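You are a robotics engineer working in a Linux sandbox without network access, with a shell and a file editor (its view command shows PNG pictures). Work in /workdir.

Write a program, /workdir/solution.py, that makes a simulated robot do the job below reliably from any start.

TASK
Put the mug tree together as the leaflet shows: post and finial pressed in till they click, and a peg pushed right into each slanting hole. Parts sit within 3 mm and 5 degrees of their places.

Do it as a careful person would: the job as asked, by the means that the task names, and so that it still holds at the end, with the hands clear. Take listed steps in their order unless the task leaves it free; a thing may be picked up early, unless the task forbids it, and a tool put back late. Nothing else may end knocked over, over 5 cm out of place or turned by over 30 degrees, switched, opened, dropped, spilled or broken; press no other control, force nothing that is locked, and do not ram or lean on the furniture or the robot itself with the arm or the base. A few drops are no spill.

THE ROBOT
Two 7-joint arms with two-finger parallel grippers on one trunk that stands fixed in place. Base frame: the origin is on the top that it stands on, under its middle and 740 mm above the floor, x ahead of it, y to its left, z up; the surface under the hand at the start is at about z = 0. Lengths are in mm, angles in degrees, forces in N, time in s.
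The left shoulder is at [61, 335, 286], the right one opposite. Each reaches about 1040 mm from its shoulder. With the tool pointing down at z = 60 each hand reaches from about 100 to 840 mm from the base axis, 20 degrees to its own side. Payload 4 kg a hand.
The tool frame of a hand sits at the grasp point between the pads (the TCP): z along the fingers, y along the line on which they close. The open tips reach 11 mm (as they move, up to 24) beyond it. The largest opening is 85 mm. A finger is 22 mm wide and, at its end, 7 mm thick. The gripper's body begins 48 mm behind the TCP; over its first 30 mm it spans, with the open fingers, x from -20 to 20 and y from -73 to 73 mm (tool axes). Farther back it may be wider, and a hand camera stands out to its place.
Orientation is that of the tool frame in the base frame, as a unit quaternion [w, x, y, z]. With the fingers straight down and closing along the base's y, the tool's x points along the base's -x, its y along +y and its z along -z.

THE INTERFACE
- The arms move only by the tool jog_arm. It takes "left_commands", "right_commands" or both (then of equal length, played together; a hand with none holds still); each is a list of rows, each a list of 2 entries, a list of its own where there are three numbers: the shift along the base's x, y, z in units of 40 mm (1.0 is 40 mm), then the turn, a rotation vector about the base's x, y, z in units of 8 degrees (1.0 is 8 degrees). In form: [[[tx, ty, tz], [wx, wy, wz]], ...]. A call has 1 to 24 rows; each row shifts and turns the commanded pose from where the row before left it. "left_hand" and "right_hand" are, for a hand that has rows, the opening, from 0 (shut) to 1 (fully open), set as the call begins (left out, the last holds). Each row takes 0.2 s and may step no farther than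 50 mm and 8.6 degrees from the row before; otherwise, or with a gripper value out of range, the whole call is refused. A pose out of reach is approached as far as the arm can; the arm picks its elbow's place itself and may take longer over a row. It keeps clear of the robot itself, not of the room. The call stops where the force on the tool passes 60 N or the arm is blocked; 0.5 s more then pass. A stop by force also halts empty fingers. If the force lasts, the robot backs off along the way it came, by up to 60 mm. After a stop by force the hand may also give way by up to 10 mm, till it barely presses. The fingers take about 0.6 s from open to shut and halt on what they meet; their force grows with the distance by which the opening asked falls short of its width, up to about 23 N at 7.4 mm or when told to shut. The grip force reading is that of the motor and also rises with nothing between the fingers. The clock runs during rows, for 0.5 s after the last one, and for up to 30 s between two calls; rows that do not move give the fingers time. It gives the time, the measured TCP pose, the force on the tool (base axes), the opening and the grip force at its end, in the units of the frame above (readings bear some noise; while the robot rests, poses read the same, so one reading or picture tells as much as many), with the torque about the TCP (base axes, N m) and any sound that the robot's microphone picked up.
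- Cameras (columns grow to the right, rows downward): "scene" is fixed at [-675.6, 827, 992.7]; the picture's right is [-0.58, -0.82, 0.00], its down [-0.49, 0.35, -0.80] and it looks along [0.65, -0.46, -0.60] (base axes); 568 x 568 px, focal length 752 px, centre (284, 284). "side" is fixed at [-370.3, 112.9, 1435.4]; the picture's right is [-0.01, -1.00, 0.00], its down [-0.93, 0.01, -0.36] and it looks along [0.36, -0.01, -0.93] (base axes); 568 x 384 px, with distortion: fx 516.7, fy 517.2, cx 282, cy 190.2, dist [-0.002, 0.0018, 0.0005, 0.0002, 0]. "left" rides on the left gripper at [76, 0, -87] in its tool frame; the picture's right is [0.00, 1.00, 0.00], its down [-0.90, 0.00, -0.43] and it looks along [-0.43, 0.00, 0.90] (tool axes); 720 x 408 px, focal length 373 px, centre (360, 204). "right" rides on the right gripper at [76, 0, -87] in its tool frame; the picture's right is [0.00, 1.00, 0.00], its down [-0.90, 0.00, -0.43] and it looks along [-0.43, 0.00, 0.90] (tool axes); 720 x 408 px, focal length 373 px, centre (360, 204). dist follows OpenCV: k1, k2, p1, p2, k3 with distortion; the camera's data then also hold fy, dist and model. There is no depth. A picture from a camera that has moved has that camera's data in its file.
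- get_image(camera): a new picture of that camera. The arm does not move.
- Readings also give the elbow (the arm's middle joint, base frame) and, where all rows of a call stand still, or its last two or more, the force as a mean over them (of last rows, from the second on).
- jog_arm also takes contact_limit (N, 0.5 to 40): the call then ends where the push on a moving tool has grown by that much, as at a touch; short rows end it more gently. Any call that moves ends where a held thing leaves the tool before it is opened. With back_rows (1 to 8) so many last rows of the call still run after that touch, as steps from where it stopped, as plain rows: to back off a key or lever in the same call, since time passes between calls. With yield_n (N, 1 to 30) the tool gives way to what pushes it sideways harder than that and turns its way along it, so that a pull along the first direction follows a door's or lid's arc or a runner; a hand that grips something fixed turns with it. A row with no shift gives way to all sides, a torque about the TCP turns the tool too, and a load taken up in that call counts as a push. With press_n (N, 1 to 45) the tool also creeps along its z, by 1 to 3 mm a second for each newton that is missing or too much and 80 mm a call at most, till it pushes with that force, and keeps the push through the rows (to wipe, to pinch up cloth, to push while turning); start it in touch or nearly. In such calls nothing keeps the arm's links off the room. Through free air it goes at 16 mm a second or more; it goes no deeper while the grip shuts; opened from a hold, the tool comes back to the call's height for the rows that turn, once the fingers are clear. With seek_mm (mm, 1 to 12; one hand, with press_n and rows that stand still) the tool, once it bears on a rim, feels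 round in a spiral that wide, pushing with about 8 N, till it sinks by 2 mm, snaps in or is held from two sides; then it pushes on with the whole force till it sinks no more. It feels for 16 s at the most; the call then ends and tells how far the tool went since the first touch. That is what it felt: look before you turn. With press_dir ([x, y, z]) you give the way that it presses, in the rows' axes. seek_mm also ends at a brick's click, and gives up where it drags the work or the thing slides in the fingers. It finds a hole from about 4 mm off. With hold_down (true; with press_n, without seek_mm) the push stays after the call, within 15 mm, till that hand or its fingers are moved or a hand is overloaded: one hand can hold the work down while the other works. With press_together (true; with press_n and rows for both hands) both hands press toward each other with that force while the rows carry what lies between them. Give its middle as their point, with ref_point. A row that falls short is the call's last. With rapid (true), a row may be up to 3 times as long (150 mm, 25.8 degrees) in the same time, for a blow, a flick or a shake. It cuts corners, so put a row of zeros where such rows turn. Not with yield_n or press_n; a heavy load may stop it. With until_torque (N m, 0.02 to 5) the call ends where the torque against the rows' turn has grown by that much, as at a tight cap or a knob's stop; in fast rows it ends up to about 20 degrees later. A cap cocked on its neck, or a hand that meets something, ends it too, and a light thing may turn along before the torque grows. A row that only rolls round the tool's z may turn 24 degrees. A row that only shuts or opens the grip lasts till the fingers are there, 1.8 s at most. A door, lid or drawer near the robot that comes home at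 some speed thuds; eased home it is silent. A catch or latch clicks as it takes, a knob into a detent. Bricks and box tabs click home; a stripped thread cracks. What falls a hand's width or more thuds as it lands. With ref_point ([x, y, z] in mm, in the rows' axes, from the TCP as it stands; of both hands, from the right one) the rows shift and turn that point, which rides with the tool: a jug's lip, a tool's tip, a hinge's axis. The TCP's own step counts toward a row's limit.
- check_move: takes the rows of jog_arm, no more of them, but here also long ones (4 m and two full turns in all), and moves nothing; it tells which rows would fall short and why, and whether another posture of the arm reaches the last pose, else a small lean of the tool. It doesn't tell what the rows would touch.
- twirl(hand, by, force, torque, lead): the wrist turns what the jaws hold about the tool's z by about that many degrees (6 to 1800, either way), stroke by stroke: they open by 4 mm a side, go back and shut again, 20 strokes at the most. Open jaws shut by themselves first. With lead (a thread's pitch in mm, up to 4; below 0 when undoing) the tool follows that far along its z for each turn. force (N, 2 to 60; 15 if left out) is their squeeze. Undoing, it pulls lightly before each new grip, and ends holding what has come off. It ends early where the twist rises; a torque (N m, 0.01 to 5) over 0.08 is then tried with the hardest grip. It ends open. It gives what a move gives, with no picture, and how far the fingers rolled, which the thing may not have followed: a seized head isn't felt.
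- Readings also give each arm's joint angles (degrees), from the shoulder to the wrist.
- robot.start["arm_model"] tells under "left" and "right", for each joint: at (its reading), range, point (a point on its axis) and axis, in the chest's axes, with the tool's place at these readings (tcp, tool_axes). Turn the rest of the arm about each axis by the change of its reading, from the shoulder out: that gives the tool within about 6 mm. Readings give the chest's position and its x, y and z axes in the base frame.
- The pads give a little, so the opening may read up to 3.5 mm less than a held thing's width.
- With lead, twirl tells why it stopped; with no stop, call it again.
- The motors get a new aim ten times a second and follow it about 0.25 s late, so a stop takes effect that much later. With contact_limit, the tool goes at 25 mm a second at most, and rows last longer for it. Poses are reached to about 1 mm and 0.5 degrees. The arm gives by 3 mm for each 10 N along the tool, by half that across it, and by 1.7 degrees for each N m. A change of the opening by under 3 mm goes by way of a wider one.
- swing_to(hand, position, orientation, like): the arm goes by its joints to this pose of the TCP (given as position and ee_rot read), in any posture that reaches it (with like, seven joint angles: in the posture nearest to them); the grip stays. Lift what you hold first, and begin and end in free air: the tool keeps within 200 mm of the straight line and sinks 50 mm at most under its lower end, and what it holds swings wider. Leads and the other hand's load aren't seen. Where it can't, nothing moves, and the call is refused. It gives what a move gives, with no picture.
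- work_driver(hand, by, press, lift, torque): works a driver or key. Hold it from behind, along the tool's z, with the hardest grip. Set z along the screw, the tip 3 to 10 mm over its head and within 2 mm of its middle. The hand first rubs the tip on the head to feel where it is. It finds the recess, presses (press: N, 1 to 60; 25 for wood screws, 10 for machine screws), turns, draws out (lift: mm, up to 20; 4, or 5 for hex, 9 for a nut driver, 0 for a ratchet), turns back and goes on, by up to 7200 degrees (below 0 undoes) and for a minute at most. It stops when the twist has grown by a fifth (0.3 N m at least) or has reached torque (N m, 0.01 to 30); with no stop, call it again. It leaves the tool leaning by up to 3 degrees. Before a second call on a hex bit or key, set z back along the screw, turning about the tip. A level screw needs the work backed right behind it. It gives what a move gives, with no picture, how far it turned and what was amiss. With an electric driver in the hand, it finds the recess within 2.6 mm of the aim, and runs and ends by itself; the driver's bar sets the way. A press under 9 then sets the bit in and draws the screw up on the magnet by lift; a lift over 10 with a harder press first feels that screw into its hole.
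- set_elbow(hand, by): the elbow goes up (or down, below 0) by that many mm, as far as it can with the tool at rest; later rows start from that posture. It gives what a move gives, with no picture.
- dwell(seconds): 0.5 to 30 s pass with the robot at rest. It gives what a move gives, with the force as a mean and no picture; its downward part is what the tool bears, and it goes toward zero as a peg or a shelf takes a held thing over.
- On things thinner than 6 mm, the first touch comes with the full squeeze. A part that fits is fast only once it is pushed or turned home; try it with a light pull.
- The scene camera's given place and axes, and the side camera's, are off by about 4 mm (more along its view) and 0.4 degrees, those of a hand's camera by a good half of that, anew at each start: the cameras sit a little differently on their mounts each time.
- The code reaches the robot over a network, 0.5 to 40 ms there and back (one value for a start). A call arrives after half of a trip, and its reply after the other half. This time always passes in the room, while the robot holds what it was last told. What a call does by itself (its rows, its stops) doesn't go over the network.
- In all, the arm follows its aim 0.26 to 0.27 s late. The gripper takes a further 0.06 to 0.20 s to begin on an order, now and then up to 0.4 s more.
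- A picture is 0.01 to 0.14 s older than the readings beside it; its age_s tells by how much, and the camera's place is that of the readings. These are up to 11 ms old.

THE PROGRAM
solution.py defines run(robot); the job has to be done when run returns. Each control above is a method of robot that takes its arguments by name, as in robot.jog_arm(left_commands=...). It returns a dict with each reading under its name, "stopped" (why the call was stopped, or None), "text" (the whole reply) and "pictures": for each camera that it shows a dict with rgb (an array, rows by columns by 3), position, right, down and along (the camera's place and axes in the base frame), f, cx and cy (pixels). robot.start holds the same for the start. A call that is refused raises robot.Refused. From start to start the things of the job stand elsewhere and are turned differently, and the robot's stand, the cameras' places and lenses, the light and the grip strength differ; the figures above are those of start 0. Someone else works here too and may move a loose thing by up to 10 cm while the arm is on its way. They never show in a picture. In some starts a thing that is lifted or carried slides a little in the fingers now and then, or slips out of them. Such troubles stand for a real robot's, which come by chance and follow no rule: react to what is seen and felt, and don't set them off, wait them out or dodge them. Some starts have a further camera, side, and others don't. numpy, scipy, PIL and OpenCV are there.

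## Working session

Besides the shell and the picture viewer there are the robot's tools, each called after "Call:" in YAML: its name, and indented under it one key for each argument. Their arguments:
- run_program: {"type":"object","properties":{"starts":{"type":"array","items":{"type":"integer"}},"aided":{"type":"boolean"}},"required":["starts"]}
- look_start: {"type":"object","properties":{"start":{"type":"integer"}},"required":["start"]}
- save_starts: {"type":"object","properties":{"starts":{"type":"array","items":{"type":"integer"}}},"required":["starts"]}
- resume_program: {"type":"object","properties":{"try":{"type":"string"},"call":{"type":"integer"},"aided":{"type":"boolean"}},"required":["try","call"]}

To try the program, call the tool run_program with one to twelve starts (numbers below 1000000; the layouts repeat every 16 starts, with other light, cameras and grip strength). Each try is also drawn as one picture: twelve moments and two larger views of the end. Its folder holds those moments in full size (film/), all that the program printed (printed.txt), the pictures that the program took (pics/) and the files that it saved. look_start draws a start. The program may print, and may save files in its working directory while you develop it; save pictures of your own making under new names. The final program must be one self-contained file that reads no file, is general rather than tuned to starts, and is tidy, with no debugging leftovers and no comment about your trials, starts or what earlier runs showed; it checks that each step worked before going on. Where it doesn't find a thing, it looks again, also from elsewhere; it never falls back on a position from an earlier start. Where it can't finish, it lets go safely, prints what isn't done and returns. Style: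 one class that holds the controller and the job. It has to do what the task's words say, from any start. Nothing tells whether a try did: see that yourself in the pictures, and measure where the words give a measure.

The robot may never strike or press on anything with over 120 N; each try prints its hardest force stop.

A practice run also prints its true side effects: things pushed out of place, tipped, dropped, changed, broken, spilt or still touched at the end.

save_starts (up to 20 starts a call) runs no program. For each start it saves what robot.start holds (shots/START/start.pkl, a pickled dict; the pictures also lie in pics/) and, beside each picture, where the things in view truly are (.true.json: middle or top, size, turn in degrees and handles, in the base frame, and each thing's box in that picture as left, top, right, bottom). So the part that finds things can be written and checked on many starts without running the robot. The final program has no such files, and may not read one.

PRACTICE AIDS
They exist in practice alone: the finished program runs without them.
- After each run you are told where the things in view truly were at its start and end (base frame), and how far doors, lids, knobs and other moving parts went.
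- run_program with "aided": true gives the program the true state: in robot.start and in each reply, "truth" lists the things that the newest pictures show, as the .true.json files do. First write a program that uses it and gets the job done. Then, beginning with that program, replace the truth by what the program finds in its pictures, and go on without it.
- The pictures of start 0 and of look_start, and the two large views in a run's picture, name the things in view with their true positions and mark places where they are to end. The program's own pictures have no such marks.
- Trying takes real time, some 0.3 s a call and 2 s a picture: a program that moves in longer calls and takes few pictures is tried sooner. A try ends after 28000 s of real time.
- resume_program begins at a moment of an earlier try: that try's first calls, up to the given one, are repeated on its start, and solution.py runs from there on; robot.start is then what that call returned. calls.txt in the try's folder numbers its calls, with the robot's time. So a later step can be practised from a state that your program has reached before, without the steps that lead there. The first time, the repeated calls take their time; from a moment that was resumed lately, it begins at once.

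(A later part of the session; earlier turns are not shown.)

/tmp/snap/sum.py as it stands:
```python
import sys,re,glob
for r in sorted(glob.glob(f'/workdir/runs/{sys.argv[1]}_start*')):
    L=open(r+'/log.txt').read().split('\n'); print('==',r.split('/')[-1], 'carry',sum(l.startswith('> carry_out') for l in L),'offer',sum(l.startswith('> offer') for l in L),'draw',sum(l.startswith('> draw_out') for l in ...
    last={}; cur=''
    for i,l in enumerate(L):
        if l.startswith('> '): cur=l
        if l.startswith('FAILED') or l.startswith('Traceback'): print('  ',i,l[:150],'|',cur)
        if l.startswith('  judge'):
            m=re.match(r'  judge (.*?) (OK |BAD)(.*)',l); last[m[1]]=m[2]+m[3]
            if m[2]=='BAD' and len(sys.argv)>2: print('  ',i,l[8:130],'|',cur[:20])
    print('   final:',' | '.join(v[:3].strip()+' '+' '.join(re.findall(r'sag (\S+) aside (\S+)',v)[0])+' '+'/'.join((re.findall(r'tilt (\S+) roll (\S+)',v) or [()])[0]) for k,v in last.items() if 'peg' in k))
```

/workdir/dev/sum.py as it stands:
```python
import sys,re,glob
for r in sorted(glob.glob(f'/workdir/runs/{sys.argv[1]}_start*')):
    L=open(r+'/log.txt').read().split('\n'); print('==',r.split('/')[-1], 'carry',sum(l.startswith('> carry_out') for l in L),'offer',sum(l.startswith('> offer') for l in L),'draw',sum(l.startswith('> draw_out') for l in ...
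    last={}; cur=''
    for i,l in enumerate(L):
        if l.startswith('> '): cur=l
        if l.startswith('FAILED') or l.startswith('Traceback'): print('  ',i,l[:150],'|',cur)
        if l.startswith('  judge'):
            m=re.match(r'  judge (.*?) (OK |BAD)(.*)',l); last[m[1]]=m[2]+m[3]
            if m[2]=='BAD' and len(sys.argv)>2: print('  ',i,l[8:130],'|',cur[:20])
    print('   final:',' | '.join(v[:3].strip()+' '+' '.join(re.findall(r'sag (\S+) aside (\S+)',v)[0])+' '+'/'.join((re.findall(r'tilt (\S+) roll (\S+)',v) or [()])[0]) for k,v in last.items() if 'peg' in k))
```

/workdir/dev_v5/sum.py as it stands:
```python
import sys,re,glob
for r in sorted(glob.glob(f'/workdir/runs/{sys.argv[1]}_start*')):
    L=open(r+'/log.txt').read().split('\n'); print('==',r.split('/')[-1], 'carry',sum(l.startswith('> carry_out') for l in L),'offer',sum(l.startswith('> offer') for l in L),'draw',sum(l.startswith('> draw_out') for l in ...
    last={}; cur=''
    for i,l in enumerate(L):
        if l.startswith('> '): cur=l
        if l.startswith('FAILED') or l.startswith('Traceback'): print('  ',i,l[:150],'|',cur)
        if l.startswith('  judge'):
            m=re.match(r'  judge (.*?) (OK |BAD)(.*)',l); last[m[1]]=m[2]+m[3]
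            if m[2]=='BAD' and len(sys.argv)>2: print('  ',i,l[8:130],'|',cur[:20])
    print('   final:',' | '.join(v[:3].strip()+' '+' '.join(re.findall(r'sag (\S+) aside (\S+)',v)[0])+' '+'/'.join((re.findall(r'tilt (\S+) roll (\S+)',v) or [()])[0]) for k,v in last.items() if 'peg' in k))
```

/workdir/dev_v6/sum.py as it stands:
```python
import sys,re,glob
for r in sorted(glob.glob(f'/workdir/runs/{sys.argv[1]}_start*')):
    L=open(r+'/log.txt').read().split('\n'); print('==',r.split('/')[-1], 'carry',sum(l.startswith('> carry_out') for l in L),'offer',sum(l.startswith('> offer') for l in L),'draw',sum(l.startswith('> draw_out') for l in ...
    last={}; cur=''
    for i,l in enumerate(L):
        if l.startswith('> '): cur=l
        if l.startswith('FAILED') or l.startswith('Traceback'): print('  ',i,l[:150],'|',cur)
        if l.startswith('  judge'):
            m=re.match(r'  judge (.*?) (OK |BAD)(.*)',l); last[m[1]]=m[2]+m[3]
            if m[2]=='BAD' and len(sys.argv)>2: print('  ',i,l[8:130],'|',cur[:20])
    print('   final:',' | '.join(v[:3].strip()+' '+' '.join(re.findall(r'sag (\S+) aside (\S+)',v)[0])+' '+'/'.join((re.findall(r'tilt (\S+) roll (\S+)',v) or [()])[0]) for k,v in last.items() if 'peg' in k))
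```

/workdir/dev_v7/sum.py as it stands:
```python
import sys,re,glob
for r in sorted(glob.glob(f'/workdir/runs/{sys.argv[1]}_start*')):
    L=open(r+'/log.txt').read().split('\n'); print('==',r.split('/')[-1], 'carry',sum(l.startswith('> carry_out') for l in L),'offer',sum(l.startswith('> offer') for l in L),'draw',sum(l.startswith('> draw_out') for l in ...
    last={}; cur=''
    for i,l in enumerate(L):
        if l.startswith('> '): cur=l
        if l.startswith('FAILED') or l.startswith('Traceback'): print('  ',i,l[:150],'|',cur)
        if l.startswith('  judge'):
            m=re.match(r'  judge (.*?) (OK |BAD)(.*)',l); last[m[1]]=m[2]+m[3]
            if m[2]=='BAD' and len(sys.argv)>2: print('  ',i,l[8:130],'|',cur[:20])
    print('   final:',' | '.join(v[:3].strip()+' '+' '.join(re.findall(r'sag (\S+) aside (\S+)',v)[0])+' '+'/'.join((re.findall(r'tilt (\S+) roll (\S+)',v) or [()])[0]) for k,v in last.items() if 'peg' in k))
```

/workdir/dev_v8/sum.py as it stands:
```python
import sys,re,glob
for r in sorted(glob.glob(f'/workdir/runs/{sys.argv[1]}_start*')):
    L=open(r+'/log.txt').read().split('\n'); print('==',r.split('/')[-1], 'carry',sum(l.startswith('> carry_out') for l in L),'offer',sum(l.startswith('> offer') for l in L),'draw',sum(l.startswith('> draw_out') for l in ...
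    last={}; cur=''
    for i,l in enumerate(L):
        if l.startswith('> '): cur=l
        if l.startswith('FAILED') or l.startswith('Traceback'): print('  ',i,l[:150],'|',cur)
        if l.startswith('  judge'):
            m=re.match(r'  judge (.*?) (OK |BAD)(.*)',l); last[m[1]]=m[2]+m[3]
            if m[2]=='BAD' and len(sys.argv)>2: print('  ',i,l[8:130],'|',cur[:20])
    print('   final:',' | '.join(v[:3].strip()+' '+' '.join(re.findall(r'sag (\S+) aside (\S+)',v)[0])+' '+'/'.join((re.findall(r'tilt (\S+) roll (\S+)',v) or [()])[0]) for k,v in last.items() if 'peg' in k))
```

Call:
run_program:
  starts: [83,89,95,85,93,82,91,99]
  aided: true

```text
start 83: the program ran to its end; ended at 1039 s after 533 calls; force stops 0; side effects: none; picture: runs/038_start83/film.png
truly, at the start (base frame, mm): mug tree foot middle [202.0, 56.0, 11.0], turned 14.0 degrees; maple peg middle [179.0, 243.0, 45.0], turned -84.0 degrees; maple peg middle [184.0, 189.0, 45.0], turned -84.0 degrees; maple peg middle [234.0, 249.0, 45.0], turned -84.0 degrees; maple peg middle [239.0, 195.0, 45.0], turned -84.0 degrees; maple peg middle [288.0, 254.0, 45.0], turned -84.0 degrees; maple peg middle [294.0, 201.0, 45.0], turned -84.0 degrees; mug tree post middle [350.0, 47.0, 20.0], turned 175.0 degrees; maple finial middle [123.0, -179.0, 32.0], turned -68.0 degrees; leaflet middle [471.0, 118.0, 133.0], turned -96.0 degrees; leaflet middle [447.0, 570.0, 133.0], turned -90.0 degrees; yellow pen blank middle [255.0, 420.0, 40.0], turned -90.0 degrees; dowel board middle [236.0, 222.0, 9.0], turned -84.0 degrees; end bushing middle [207.0, 420.0, 27.0], turned -90.0 degrees; knurled mandrel nut middle [198.0, 345.0, 8.0], turned -90.0 degrees; post board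 middle [165.0, -163.0, 9.0], turned -68.0 degrees
truly, at the end (base frame, mm): mug tree foot middle [206.0, 56.0, 11.0], turned -31.0 degrees; maple peg middle [169.0, 79.0, 219.0], turned -139.0 degrees; maple peg middle [242.0, 34.0, 219.0], turned -30.0 degrees; maple peg middle [205.0, 14.0, 165.0], turned -1.0 degrees; maple peg middle [242.0, 78.0, 111.0], turned 165.0 degrees; maple peg middle [206.0, 99.0, 165.0], turned -44.0 degrees; maple peg middle [168.0, 35.0, 111.0], turned -17.0 degrees; mug tree post middle [206.0, 56.0, 126.0], turned -151.0 degrees; maple finial middle [206.0, 56.0, 260.0], turned -55.0 degrees; yellow pen blank middle [255.0, 420.0, 40.0], turned -90.0 degrees; leaflet middle [447.0, 570.0, 133.0], turned -90.0 degrees; end bushing middle [207.0, 420.0, 27.0], turned -90.0 degrees; black spacer middle [159.0, 420.0, 25.0], turned -90.0 degrees; right peg board middle [183.0, 420.0, 20.0], turned -90.0 degrees; knurled mandrel nut middle [198.0, 345.0, 8.0], turned -90.0 degrees
The mug tree is put together.

start 89: the program ran to its end; ended at 2104 s after 910 calls; force stops 0; side effects: none; picture: runs/038_start89/film.png
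truly, at the start (base frame, mm): mug tree foot middle [128.0, 35.0, 11.0], turned -91.0 degrees; maple peg middle [12.0, 218.0, 45.0], turned -86.0 degrees; maple peg middle [14.0, 164.0, 45.0], turned -92.0 degrees; maple peg middle [67.0, 220.0, 45.0], turned -83.0 degrees; maple peg middle [69.0, 166.0, 45.0], turned -94.0 degrees; maple peg middle [122.0, 222.0, 45.0], turned -102.0 degrees; maple peg middle [124.0, 168.0, 45.0], turned -89.0 degrees; mug tree post middle [274.0, 66.0, 21.0], turned 2.0 degrees; maple finial middle [-1.0, -151.0, 24.0], turned 111.0 degrees; leaflet middle [391.0, 107.0, 133.0], turned -90.0 degrees; leaflet middle [447.0, 570.0, 133.0], turned -90.0 degrees; purple pen blank middle [255.0, 720.0, 44.0], turned -90.0 degrees; yellow pen blank middle [255.0, 420.0, 40.0], turned -90.0 degrees; left peg board middle [183.0, 720.0, 20.0], turned -90.0 degrees; post board middle [151.0, -132.0, 9.0], turned -82.0 degrees; end bushing middle [207.0, 420.0, 27.0], turned -90.0 degrees
truly, at the end (base frame, mm): mug tree foot middle [127.0, 36.0, 11.0], turned -136.0 degrees; maple peg middle [12.0, 217.0, 45.0], turned -86.0 degrees; maple peg middle [14.0, 164.0, 45.0], turned -92.0 degrees; maple peg middle [84.0, 31.0, 111.0], turned -92.0 degrees; maple peg middle [170.0, 41.0, 111.0], turned 81.0 degrees; maple peg middle [122.0, 222.0, 45.0], turned -102.0 degrees; maple peg middle [124.0, 168.0, 45.0], turned -89.0 degrees; mug tree post middle [127.0, 36.0, 126.0], turned 8.0 degrees; maple finial middle [-1.0, -151.0, 24.0], turned 111.0 degrees; yellow pen blank middle [255.0, 420.0, 40.0], turned -90.0 degrees; leaflet middle [447.0, 570.0, 133.0], turned -90.0 degrees; end bushing middle [207.0, 420.0, 27.0], turned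 -90.0 degrees; knurled mandrel nut middle [198.0, 345.0, 8.0], turned -90.0 degrees; right peg board middle [183.0, 420.0, 20.0], turned -90.0 degrees
Looking again, since the right hand falls short.
Looking again, since no part for the lower peg 2 was within sight and reach.
Looking again, since no part for the lower peg 2 was within sight and reach.
Looking again, since no part for the lower peg 2 was within sight and reach.
Looking again, since no part for the lower peg 2 was within sight and reach.
Looking again, since no part for the lower peg 2 was within sight and reach.
Looking again, since no part for the lower peg 2 was within sight and reach.
Looking again, since no part for the lower peg 2 was within sight and reach.
Looking again, since no part for the lower peg 2 was within sight and reach.
Looking again, since no part for the lower peg 2 was within sight and reach.
Not done: lower peg 2, middle peg 1, middle peg 2, upper peg 1, upper peg 2, finial.

start 95: the program ran to its end; ended at 932 s after 499 calls; force stops 0; side effects: none; picture: runs/038_start95/film.png
truly, at the start (base frame, mm): mug tree foot middle [205.0, -441.0, 11.0], turned -22.0 degrees; maple peg middle [148.0, -241.0, 45.0], turned -78.0 degrees; maple peg middle [159.0, -293.0, 45.0], turned -78.0 degrees; maple peg middle [201.0, -229.0, 45.0], turned -78.0 degrees; maple peg middle [213.0, -282.0, 45.0], turned -78.0 degrees; maple peg middle [255.0, -218.0, 45.0], turned -78.0 degrees; maple peg middle [267.0, -270.0, 45.0], turned -78.0 degrees; mug tree post middle [214.0, -722.0, 120.0], turned 105.0 degrees; maple finial middle [114.0, -778.0, 24.0], turned -180.0 degrees; leaflet middle [449.0, -496.0, 133.0], turned -80.0 degrees; leaflet middle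 [447.0, 70.0, 133.0], turned -90.0 degrees; yellow pen blank middle [255.0, -80.0, 40.0], turned -90.0 degrees; end bushing middle [207.0, -80.0, 27.0], turned -90.0 degrees; right peg board middle [183.0, -80.0, 20.0], turned -90.0 degrees; black spacer middle [159.0, -80.0, 25.0], turned -90.0 degrees; knurled mandrel nut middle [198.0, -155.0, 8.0], turned -90.0 degrees
truly, at the end (base frame, mm): mug tree foot middle [206.0, -444.0, 11.0], turned 53.0 degrees; maple peg middle [194.0, -402.0, 219.0], turned 179.0 degrees; maple peg middle [217.0, -485.0, 219.0], turned -2.0 degrees; maple peg middle [176.0, -474.0, 165.0], turned -133.0 degrees; maple peg middle [236.0, -413.0, 165.0], turned 153.0 degrees; maple peg middle [247.0, -455.0, 111.0], turned 33.0 degrees; maple peg middle [165.0, -432.0, 111.0], turned -105.0 degrees; mug tree post middle [206.0, -444.0, 126.0], turned 165.0 degrees; maple finial middle [206.0, -444.0, 260.0], turned 123.0 degrees; yellow pen blank middle [255.0, -80.0, 40.0], turned -90.0 degrees; end bushing middle [207.0, -80.0, 27.0], turned -90.0 degrees; black spacer middle [159.0, -80.0, 25.0], turned -90.0 degrees; nylon washer middle [111.0, -80.0, 29.0], turned -90.0 degrees; right peg board middle [183.0, -80.0, 20.0], turned -90.0 degrees; knurled mandrel nut middle [198.0, -155.0, 8.0], turned -90.0 degrees; leaflet middle [447.0, 70.0, 133.0], turned -90.0 degrees
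Looking again, since the finial is not where it was.
The mug tree is put together.

start 85: the program ran to its end; ended at 731 s after 406 calls; force stops 0; side effects: none; picture: runs/038_start85/film.png
truly, at the start (base frame, mm): mug tree foot middle [245.0, 37.0, 11.0], turned 96.0 degrees; maple peg middle [-3.0, 163.0, 45.0], turned -81.0 degrees; maple peg middle [5.0, 109.0, 45.0], turned -81.0 degrees; maple peg middle [51.0, 171.0, 45.0], turned -81.0 degrees; maple peg middle [60.0, 118.0, 45.0], turned -81.0 degrees; maple peg middle [106.0, 179.0, 45.0], turned -81.0 degrees; maple peg middle [114.0, 126.0, 45.0], turned -81.0 degrees; mug tree post middle [159.0, 18.0, 20.0], turned 0.0 degrees; maple finial middle [194.0, -158.0, 32.0], turned -80.0 degrees; leaflet middle [457.0, 58.0, 133.0], turned -93.0 degrees; leaflet middle [447.0, 570.0, 133.0], turned -90.0 degrees; post board middle [238.0, -149.0, 9.0], turned -80.0 degrees; yellow pen blank middle [255.0, 420.0, 40.0], turned -90.0 degrees; end bushing middle [207.0, 420.0, 27.0], turned -90.0 degrees; knurled mandrel nut middle [198.0, 345.0, 8.0], turned -90.0 degrees; right peg board middle [183.0, 420.0, 20.0], turned -90.0 degrees
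truly, at the end (base frame, mm): mug tree foot middle [247.0, 37.0, 11.0], turned 97.0 degrees; maple peg middle [215.0, 65.0, 219.0], turned 48.0 degrees; maple peg middle [279.0, 8.0, 219.0], turned 91.0 degrees; maple peg middle [257.0, 78.0, 165.0], turned -57.0 degrees; maple peg middle [238.0, -5.0, 165.0], turned -53.0 degrees; maple peg middle [207.0, 23.0, 111.0], turned -30.0 degrees; maple peg middle [288.0, 49.0, 111.0], turned 128.0 degrees; mug tree post middle [247.0, 37.0, 126.0], turned -161.0 degrees; maple finial middle [247.0, 37.0, 260.0], turned -167.0 degrees; yellow pen blank middle [255.0, 420.0, 40.0], turned -90.0 degrees; leaflet middle [447.0, 570.0, 133.0], turned -90.0 degrees; end bushing middle [207.0, 420.0, 27.0], turned -90.0 degrees; black spacer middle [159.0, 420.0, 25.0], turned -90.0 degrees; knurled mandrel nut middle [198.0, 345.0, 8.0], turned -90.0 degrees; right peg board middle [183.0, 420.0, 20.0], turned -90.0 degrees
The mug tree is put together.

start 93: the program ran to its end; ended at 722 s after 396 calls; force stops 0; side effects: none; picture: runs/038_start93/film.png
truly, at the start (base frame, mm): mug tree foot middle [171.0, 25.0, 11.0], turned 51.0 degrees; maple peg middle [183.0, 283.0, 45.0], turned -111.0 degrees; maple peg middle [164.0, 233.0, 45.0], turned -111.0 degrees; maple peg middle [234.0, 264.0, 45.0], turned -111.0 degrees; maple peg middle [215.0, 213.0, 45.0], turned -111.0 degrees; maple peg middle [286.0, 244.0, 45.0], turned -111.0 degrees; maple peg middle [266.0, 194.0, 45.0], turned -111.0 degrees; mug tree post middle [278.0, -158.0, 120.0], turned -16.0 degrees; maple finial middle [54.0, -138.0, 32.0], turned -97.0 degrees; leaflet middle [447.0, 570.0, 133.0], turned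 -90.0 degrees; leaflet middle [473.0, 60.0, 133.0], turned -100.0 degrees; dowel board middle [225.0, 238.0, 9.0], turned -111.0 degrees; yellow pen blank middle [255.0, 420.0, 40.0], turned -90.0 degrees; purple pen blank middle [255.0, 720.0, 44.0], turned -90.0 degrees; end bushing middle [207.0, 420.0, 27.0], turned -90.0 degrees; knurled mandrel nut middle [198.0, 345.0, 8.0], turned -90.0 degrees
truly, at the end (base frame, mm): mug tree foot middle [172.0, 23.0, 11.0], turned 80.0 degrees; maple peg middle [169.0, -19.0, 165.0], turned -4.0 degrees; maple peg middle [173.0, 66.0, 165.0], turned -140.0 degrees; maple peg middle [136.0, 46.0, 219.0], turned -140.0 degrees; maple peg middle [209.0, 0.0, 220.0], turned 15.0 degrees; maple peg middle [134.0, 3.0, 111.0], turned -61.0 degrees; maple peg middle [210.0, 43.0, 111.0], turned 160.0 degrees; mug tree post middle [172.0, 23.0, 126.0], turned 28.0 degrees; maple finial middle [172.0, 23.0, 260.0], turned -55.0 degrees; yellow pen blank middle [255.0, 420.0, 40.0], turned -90.0 degrees; leaflet middle [447.0, 570.0, 133.0], turned -90.0 degrees; end bushing middle [207.0, 420.0, 27.0], turned -90.0 degrees; black spacer middle [159.0, 420.0, 25.0], turned -90.0 degrees; knurled mandrel nut middle [198.0, 345.0, 8.0], turned -90.0 degrees; right peg board middle [183.0, 420.0, 20.0], turned -90.0 degrees
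The mug tree is put together.

start 82: the program ran to its end; ended at 677 s after 387 calls; force stops 0; side effects: none; picture: runs/038_start82/film.png
truly, at the start (base frame, mm): mug tree foot middle [172.0, 40.0, 11.0], turned -71.0 degrees; maple peg middle [158.0, 284.0, 45.0], turned -98.0 degrees; maple peg middle [150.0, 230.0, 45.0], turned -98.0 degrees; maple peg middle [212.0, 276.0, 45.0], turned -98.0 degrees; maple peg middle [205.0, 223.0, 45.0], turned -98.0 degrees; maple peg middle [267.0, 268.0, 45.0], turned -98.0 degrees; maple peg middle [259.0, 215.0, 45.0], turned -98.0 degrees; mug tree post middle [269.0, -228.0, 120.0], turned -71.0 degrees; maple finial middle [33.0, -187.0, 32.0], turned -64.0 degrees; leaflet middle [491.0, 38.0, 133.0], turned -79.0 degrees; leaflet middle [447.0, 570.0, 133.0], turned -90.0 degrees; yellow pen blank middle [255.0, 420.0, 40.0], turned -90.0 degrees; end bushing middle [207.0, 420.0, 27.0], turned -90.0 degrees; right peg board middle [183.0, 420.0, 20.0], turned -90.0 degrees; black spacer middle [159.0, 420.0, 25.0], turned -90.0 degrees; knurled mandrel nut middle [198.0, 345.0, 8.0], turned -90.0 degrees
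truly, at the end (base frame, mm): mug tree foot middle [175.0, 44.0, 11.0], turned -72.0 degrees; maple peg middle [176.0, 1.0, 219.0], turned 1.0 degrees; maple peg middle [173.0, 86.0, 219.0], turned -134.0 degrees; maple peg middle [139.0, 21.0, 165.0], turned -41.0 degrees; maple peg middle [137.0, 63.0, 111.0], turned -75.0 degrees; maple peg middle [211.0, 66.0, 165.0], turned 164.0 degrees; maple peg middle [213.0, 24.0, 111.0], turned 65.0 degrees; mug tree post middle [175.0, 44.0, 126.0], turned -27.0 degrees; maple finial middle [175.0, 44.0, 260.0], turned -48.0 degrees; yellow pen blank middle [255.0, 420.0, 40.0], turned -90.0 degrees; leaflet middle [447.0, 570.0, 133.0], turned -90.0 degrees; end bushing middle [207.0, 420.0, 27.0], turned -90.0 degrees; black spacer middle [159.0, 420.0, 25.0], turned -90.0 degrees; knurled mandrel nut middle [198.0, 345.0, 8.0], turned -90.0 degrees; right peg board middle [183.0, 420.0, 20.0], turned -90.0 degrees
The mug tree is put together.

start 91: the program ran to its end; ended at 865 s after 475 calls; force stops 0; side effects: none; picture: runs/038_start91/film.png
truly, at the start (base frame, mm): mug tree foot middle [144.0, 45.0, 11.0], turned 95.0 degrees; maple peg middle [42.0, 227.0, 45.0], turned -83.0 degrees; maple peg middle [48.0, 174.0, 45.0], turned -83.0 degrees; maple peg middle [96.0, 234.0, 45.0], turned -83.0 degrees; maple peg middle [103.0, 180.0, 45.0], turned -83.0 degrees; maple peg middle [151.0, 240.0, 45.0], turned -83.0 degrees; maple peg middle [157.0, 186.0, 45.0], turned -83.0 degrees; mug tree post middle [278.0, -48.0, 120.0], turned 140.0 degrees; maple finial middle [59.0, -107.0, 32.0], turned -87.0 degrees; leaflet middle [447.0, 570.0, 133.0], turned -90.0 degrees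; leaflet middle [472.0, 75.0, 133.0], turned -84.0 degrees; yellow pen blank middle [255.0, 420.0, 40.0], turned -90.0 degrees; end bushing middle [207.0, 420.0, 27.0], turned -90.0 degrees; right peg board middle [183.0, 420.0, 20.0], turned -90.0 degrees; purple pen blank middle [255.0, 720.0, 44.0], turned -90.0 degrees; black spacer middle [159.0, 420.0, 25.0], turned -90.0 degrees
truly, at the end (base frame, mm): mug tree foot middle [146.0, 43.0, 11.0], turned 94.0 degrees; maple peg middle [150.0, 0.0, 219.0], turned 93.0 degrees; maple peg middle [107.0, 62.0, 111.0], turned -100.0 degrees; maple peg middle [143.0, 86.0, 219.0], turned -136.0 degrees; maple peg middle [110.0, 19.0, 165.0], turned -58.0 degrees; maple peg middle [181.0, 67.0, 165.0], turned 138.0 degrees; maple peg middle [184.0, 24.0, 111.0], turned 64.0 degrees; mug tree post middle [146.0, 43.0, 126.0], turned 154.0 degrees; maple finial middle [146.0, 43.0, 260.0], turned -68.0 degrees; yellow pen blank middle [255.0, 420.0, 40.0], turned -90.0 degrees; leaflet middle [447.0, 570.0, 133.0], turned -90.0 degrees; end bushing middle [207.0, 420.0, 27.0], turned -90.0 degrees; black spacer middle [159.0, 420.0, 25.0], turned -90.0 degrees; knurled mandrel nut middle [198.0, 345.0, 8.0], turned -90.0 degrees; right peg board middle [183.0, 420.0, 20.0], turned -90.0 degrees
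The mug tree is put together.

start 99: the program ran to its end; ended at 692 s after 382 calls; force stops 0; side effects: none; picture: runs/038_start99/film.png
truly, at the start (base frame, mm): mug tree foot middle [202.0, 56.0, 11.0], turned 14.0 degrees; maple peg middle [179.0, 243.0, 45.0], turned -84.0 degrees; maple peg middle [184.0, 189.0, 45.0], turned -84.0 degrees; maple peg middle [234.0, 249.0, 45.0], turned -84.0 degrees; maple peg middle [239.0, 195.0, 45.0], turned -84.0 degrees; maple peg middle [288.0, 254.0, 45.0], turned -84.0 degrees; maple peg middle [294.0, 201.0, 45.0], turned -84.0 degrees; mug tree post middle [350.0, 47.0, 20.0], turned 175.0 degrees; maple finial middle [123.0, -179.0, 32.0], turned -68.0 degrees; leaflet middle [447.0, 570.0, 133.0], turned -90.0 degrees; leaflet middle [471.0, 118.0, 133.0], turned -96.0 degrees; yellow pen blank middle [255.0, 420.0, 40.0], turned -90.0 degrees; post board middle [165.0, -163.0, 9.0], turned -68.0 degrees; end bushing middle [207.0, 420.0, 27.0], turned -90.0 degrees; dowel board middle [236.0, 222.0, 9.0], turned -84.0 degrees; right peg board middle [183.0, 420.0, 20.0], turned -90.0 degrees
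truly, at the end (base frame, mm): mug tree foot middle [203.0, 55.0, 11.0], turned 14.0 degrees; maple peg middle [162.0, 42.0, 219.0], turned -89.0 degrees; maple peg middle [244.0, 68.0, 219.0], turned 108.0 degrees; maple peg middle [235.0, 27.0, 165.0], turned 32.0 degrees; maple peg middle [212.0, 97.0, 111.0], turned -101.0 degrees; maple peg middle [171.0, 83.0, 165.0], turned -90.0 degrees; maple peg middle [195.0, 13.0, 111.0], turned 31.0 degrees; mug tree post middle [203.0, 55.0, 126.0], turned -102.0 degrees; maple finial middle [203.0, 55.0, 260.0], turned -35.0 degrees; yellow pen blank middle [255.0, 420.0, 40.0], turned -90.0 degrees; leaflet middle [447.0, 570.0, 133.0], turned -90.0 degrees; end bushing middle [207.0, 420.0, 27.0], turned -90.0 degrees; right peg board middle [183.0, 420.0, 20.0], turned -90.0 degrees; knurled mandrel nut middle [198.0, 345.0, 8.0], turned -90.0 degrees
The mug tree is put together.
```

```bash
cd /workdir && python3 dev/sum.py 038 v | head -300
```

```text
== 038_start82 carry 8 offer 8 draw 0 survey 1 inspect 3 [" 1141.595801115036 92.899882025 [('f"]
   final: OK 3.57 -0.22 58/+4.3 | OK 3.53 -0.38 58/+0.2 | OK 3.46 +0.50 58/-0.4 | OK 3.47 -0.50 58/-1.1 | OK 3.64 -0.13 58/+1.2 | OK 3.44 +1.41 58/-0.8
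== 038_start83 carry 11 offer 8 draw 0 survey 1 inspect 7 [' 1601.3274555206299 176.599491093 [(']
   530 lower peg 1 BAD [ 0.5 -0.4  0.7] sag 4.11 aside +0.78 TRUE tilt 59 roll +8.4 tree [(0.6)] | > inspect call 392 t
   584 lower peg 1 BAD [0.2 0.8 4. ] sag 4.15 aside -0.39 TRUE tilt 59 roll -11.2 tree [(-0.5)] | > inspect call 429 t
   637 lower peg 1 BAD [ 0.5 -0.3  0.7] sag 4.22 aside -0.45 TRUE tilt 59 roll -6.9 tree [(0.4)] | > inspect call 469 t
   final: OK 3.64 -1.76 58/+2.7 | OK 3.27 -0.13 58/+1.1 | OK 3.67 -0.44 58/-1.3 | OK 3.57 +0.32 58/-0.0 | OK 3.44 +1.33 58/-0.8 | OK 3.34 +0.83 58/+0.4
== 038_start85 carry 8 offer 9 draw 1 survey 1 inspect 3 [' 1231.1845679283142 108.497756316 [(']
   final: OK 3.84 +0.64 59/+6.5 | OK 3.23 -0.74 58/-0.0 | OK 3.76 +0.44 58/-1.9 | OK 3.44 +0.22 58/+1.6 | OK 3.31 -0.50 58/+0.3 | OK 3.13 -0.65 58/+0.7
== 038_start89 carry 14 offer 4 draw 1 survey 10 inspect 13 [' 2819.1743173599243 441.565179377 [(']
   271 lower peg 1 BAD [0.5 0.  0.3] sag 4.90 aside -2.07 TRUE tilt 60 roll -14.4 tree [(0.2)] | > inspect call 159 t
   343 FAILED slide the right hand falls short | > slide right lower peg 1 call 230 t=484.1
   438 lower peg 2 BAD [0.1 0.  0.8] sag 4.39 aside +1.53 TRUE tilt 59 roll +11.9 tree [(0.3)] | > inspect call 293 t
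   476 FAILED fetch no part for the lower peg 2 was within sight and reach | > fetch lower peg 2 call 341 t=744.1
   524 lower peg 2 BAD [ 0.4 -0.3  0.3] sag 4.94 aside +1.65 TRUE tilt 60 roll +14.4 tree [(0.7)] | > inspect call 371 t
   554 FAILED fetch no part for the lower peg 2 was within sight and reach | > fetch lower peg 2 call 417 t=923.2
   599 lower peg 2 BAD [0.2 0.2 0.6] sag 4.90 aside +1.78 TRUE tilt 60 roll +14.0 tree [(0.4)] | > inspect call 444 t
   629 FAILED fetch no part for the lower peg 2 was within sight and reach | > fetch lower peg 2 call 490 t=1094.9
   676 lower peg 2 BAD [0.4 0.1 0.5] sag 4.90 aside +1.80 TRUE tilt 60 roll +13.9 tree [(0.3)] | > inspect call 518 t
   730 FAILED fetch no part for the lower peg 2 was within sight and reach | > fetch lower peg 2 call 593 t=1348.5
   778 lower peg 2 BAD [ 0.4 -0.   0.5] sag 4.77 aside +1.67 TRUE tilt 60 roll +14.2 tree [(0.6)] | > inspect call 622 t
   784 FAILED fetch no part for the lower peg 2 was within sight and reach | > fetch lower peg 2 call 641 t=1478.1
   829 lower peg 2 BAD [ 0.3 -0.2  0.1] sag 4.71 aside +1.57 TRUE tilt 60 roll +14.5 tree [(0.8)] | > inspect call 668 t
   835 FAILED fetch no part for the lower peg 2 was within sight and reach | > fetch lower peg 2 call 686 t=1584.2
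   883 lower peg 2 BAD [0.2 0.  0.5] sag 4.84 aside +1.95 TRUE tilt 60 roll +14.1 tree [(0.3)] | > inspect call 716 t
   912 FAILED fetch no part for the lower peg 2 was within sight and reach | > fetch lower peg 2 call 761 t=1753.8
   957 lower peg 2 BAD [0.2 0.2 0.4] sag 4.78 aside +1.57 TRUE tilt 60 roll +13.9 tree [(0.5)] | > inspect call 788 t
   1009 FAILED fetch no part for the lower peg 2 was within sight and reach | > fetch lower peg 2 call 860 t=1968.3
   1056 lower peg 2 BAD [0.2 0.2 0.3] sag 4.72 aside +1.94 TRUE tilt 60 roll +13.8 tree [(0.1)] | > inspect call 889 t
   1062 FAILED fetch no part for the lower peg 2 was within sight and reach | > fetch lower peg 2 call 907 t=2103.5
   final: OK 3.53 -0.10 58/-0.3 | BAD 4.72 +1.94 60/+13.8
== 038_start91 carry 11 offer 9 draw 1 survey 1 inspect 4 [' 1415.5804824829102 135.602903191 [(']
   433 upper peg 1 BAD [ 0.6 -0.3  1.2] sag 4.99 aside -1.72 TRUE tilt 59 roll -7.5 tree [(-0.1)] | > slide left upper p
   540 lower peg 1 BAD [-0.2 -0.1  1.4] sag 4.79 aside -2.42 TRUE tilt 60 roll -14.7 tree [(0.4)] | > inspect call 343 t
   544 upper peg 1 BAD [ 0.5 -0.4  0.6] sag 4.22 aside +1.17 TRUE tilt 59 roll +12.6 tree [(0.4)] | > inspect call 343 t
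   final: OK 3.48 -0.54 58/-0.6 | OK 3.28 +0.07 58/-1.1 | OK 3.57 -0.68 59/-5.1 | OK 3.60 +0.47 58/-2.8 | OK 3.44 +0.92 58/-1.4 | OK 3.36 -0.60 58/-0.4
== 038_start93 carry 8 offer 8 draw 0 survey 1 inspect 4 [' 1207.4083242416382 108.149805775 [(']
   final: OK 3.52 -0.08 58/+0.5 | OK 3.32 -0.84 58/+2.0 | OK 3.34 -0.38 58/+0.3 | OK 3.59 +1.13 58/-0.6 | OK 3.46 +0.13 58/-0.6 | OK 3.65 -0.28 59/-0.3
== 038_start95 carry 11 offer 8 draw 0 survey 2 inspect 5 [' 1455.2109949588776 125.549308566 [(']
   183 lower peg 1 BAD [ 0.3  0.3 -0.4] sag 4.53 aside +1.00 TRUE tilt 58 roll -0.1 tree [(0.2)] | > slide right lower 
   211 lower peg 1 BAD [0.5 0.1 0.5] sag 4.77 aside +2.89 TRUE tilt 60 roll -14.8 tree [(0.3)] | > slide right lower 
   548 FAILED fetch the finial is not where it was | > fetch finial call 401 t=731.6
   final: OK 3.17 +0.58 58/-0.1 | OK 3.55 +1.10 58/+0.4 | OK 3.52 +0.08 58/+0.9 | OK 3.33 +0.02 58/+0.7 | OK 3.19 -0.91 58/-0.6 | OK 3.50 -0.20 58/-1.6
== 038_start99 carry 8 offer 8 draw 0 survey 1 inspect 3 [' 1195.2174849510193 106.906771677 [(']
   final: OK 3.36 -0.28 58/+0.4 | OK 3.55 -0.53 58/+0.4 | OK 3.46 -0.11 58/-0.4 | OK 3.40 -0.00 58/+0.9 | OK 3.41 +0.07 58/-0.6 | OK 3.41 +0.29 58/-0.0
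```

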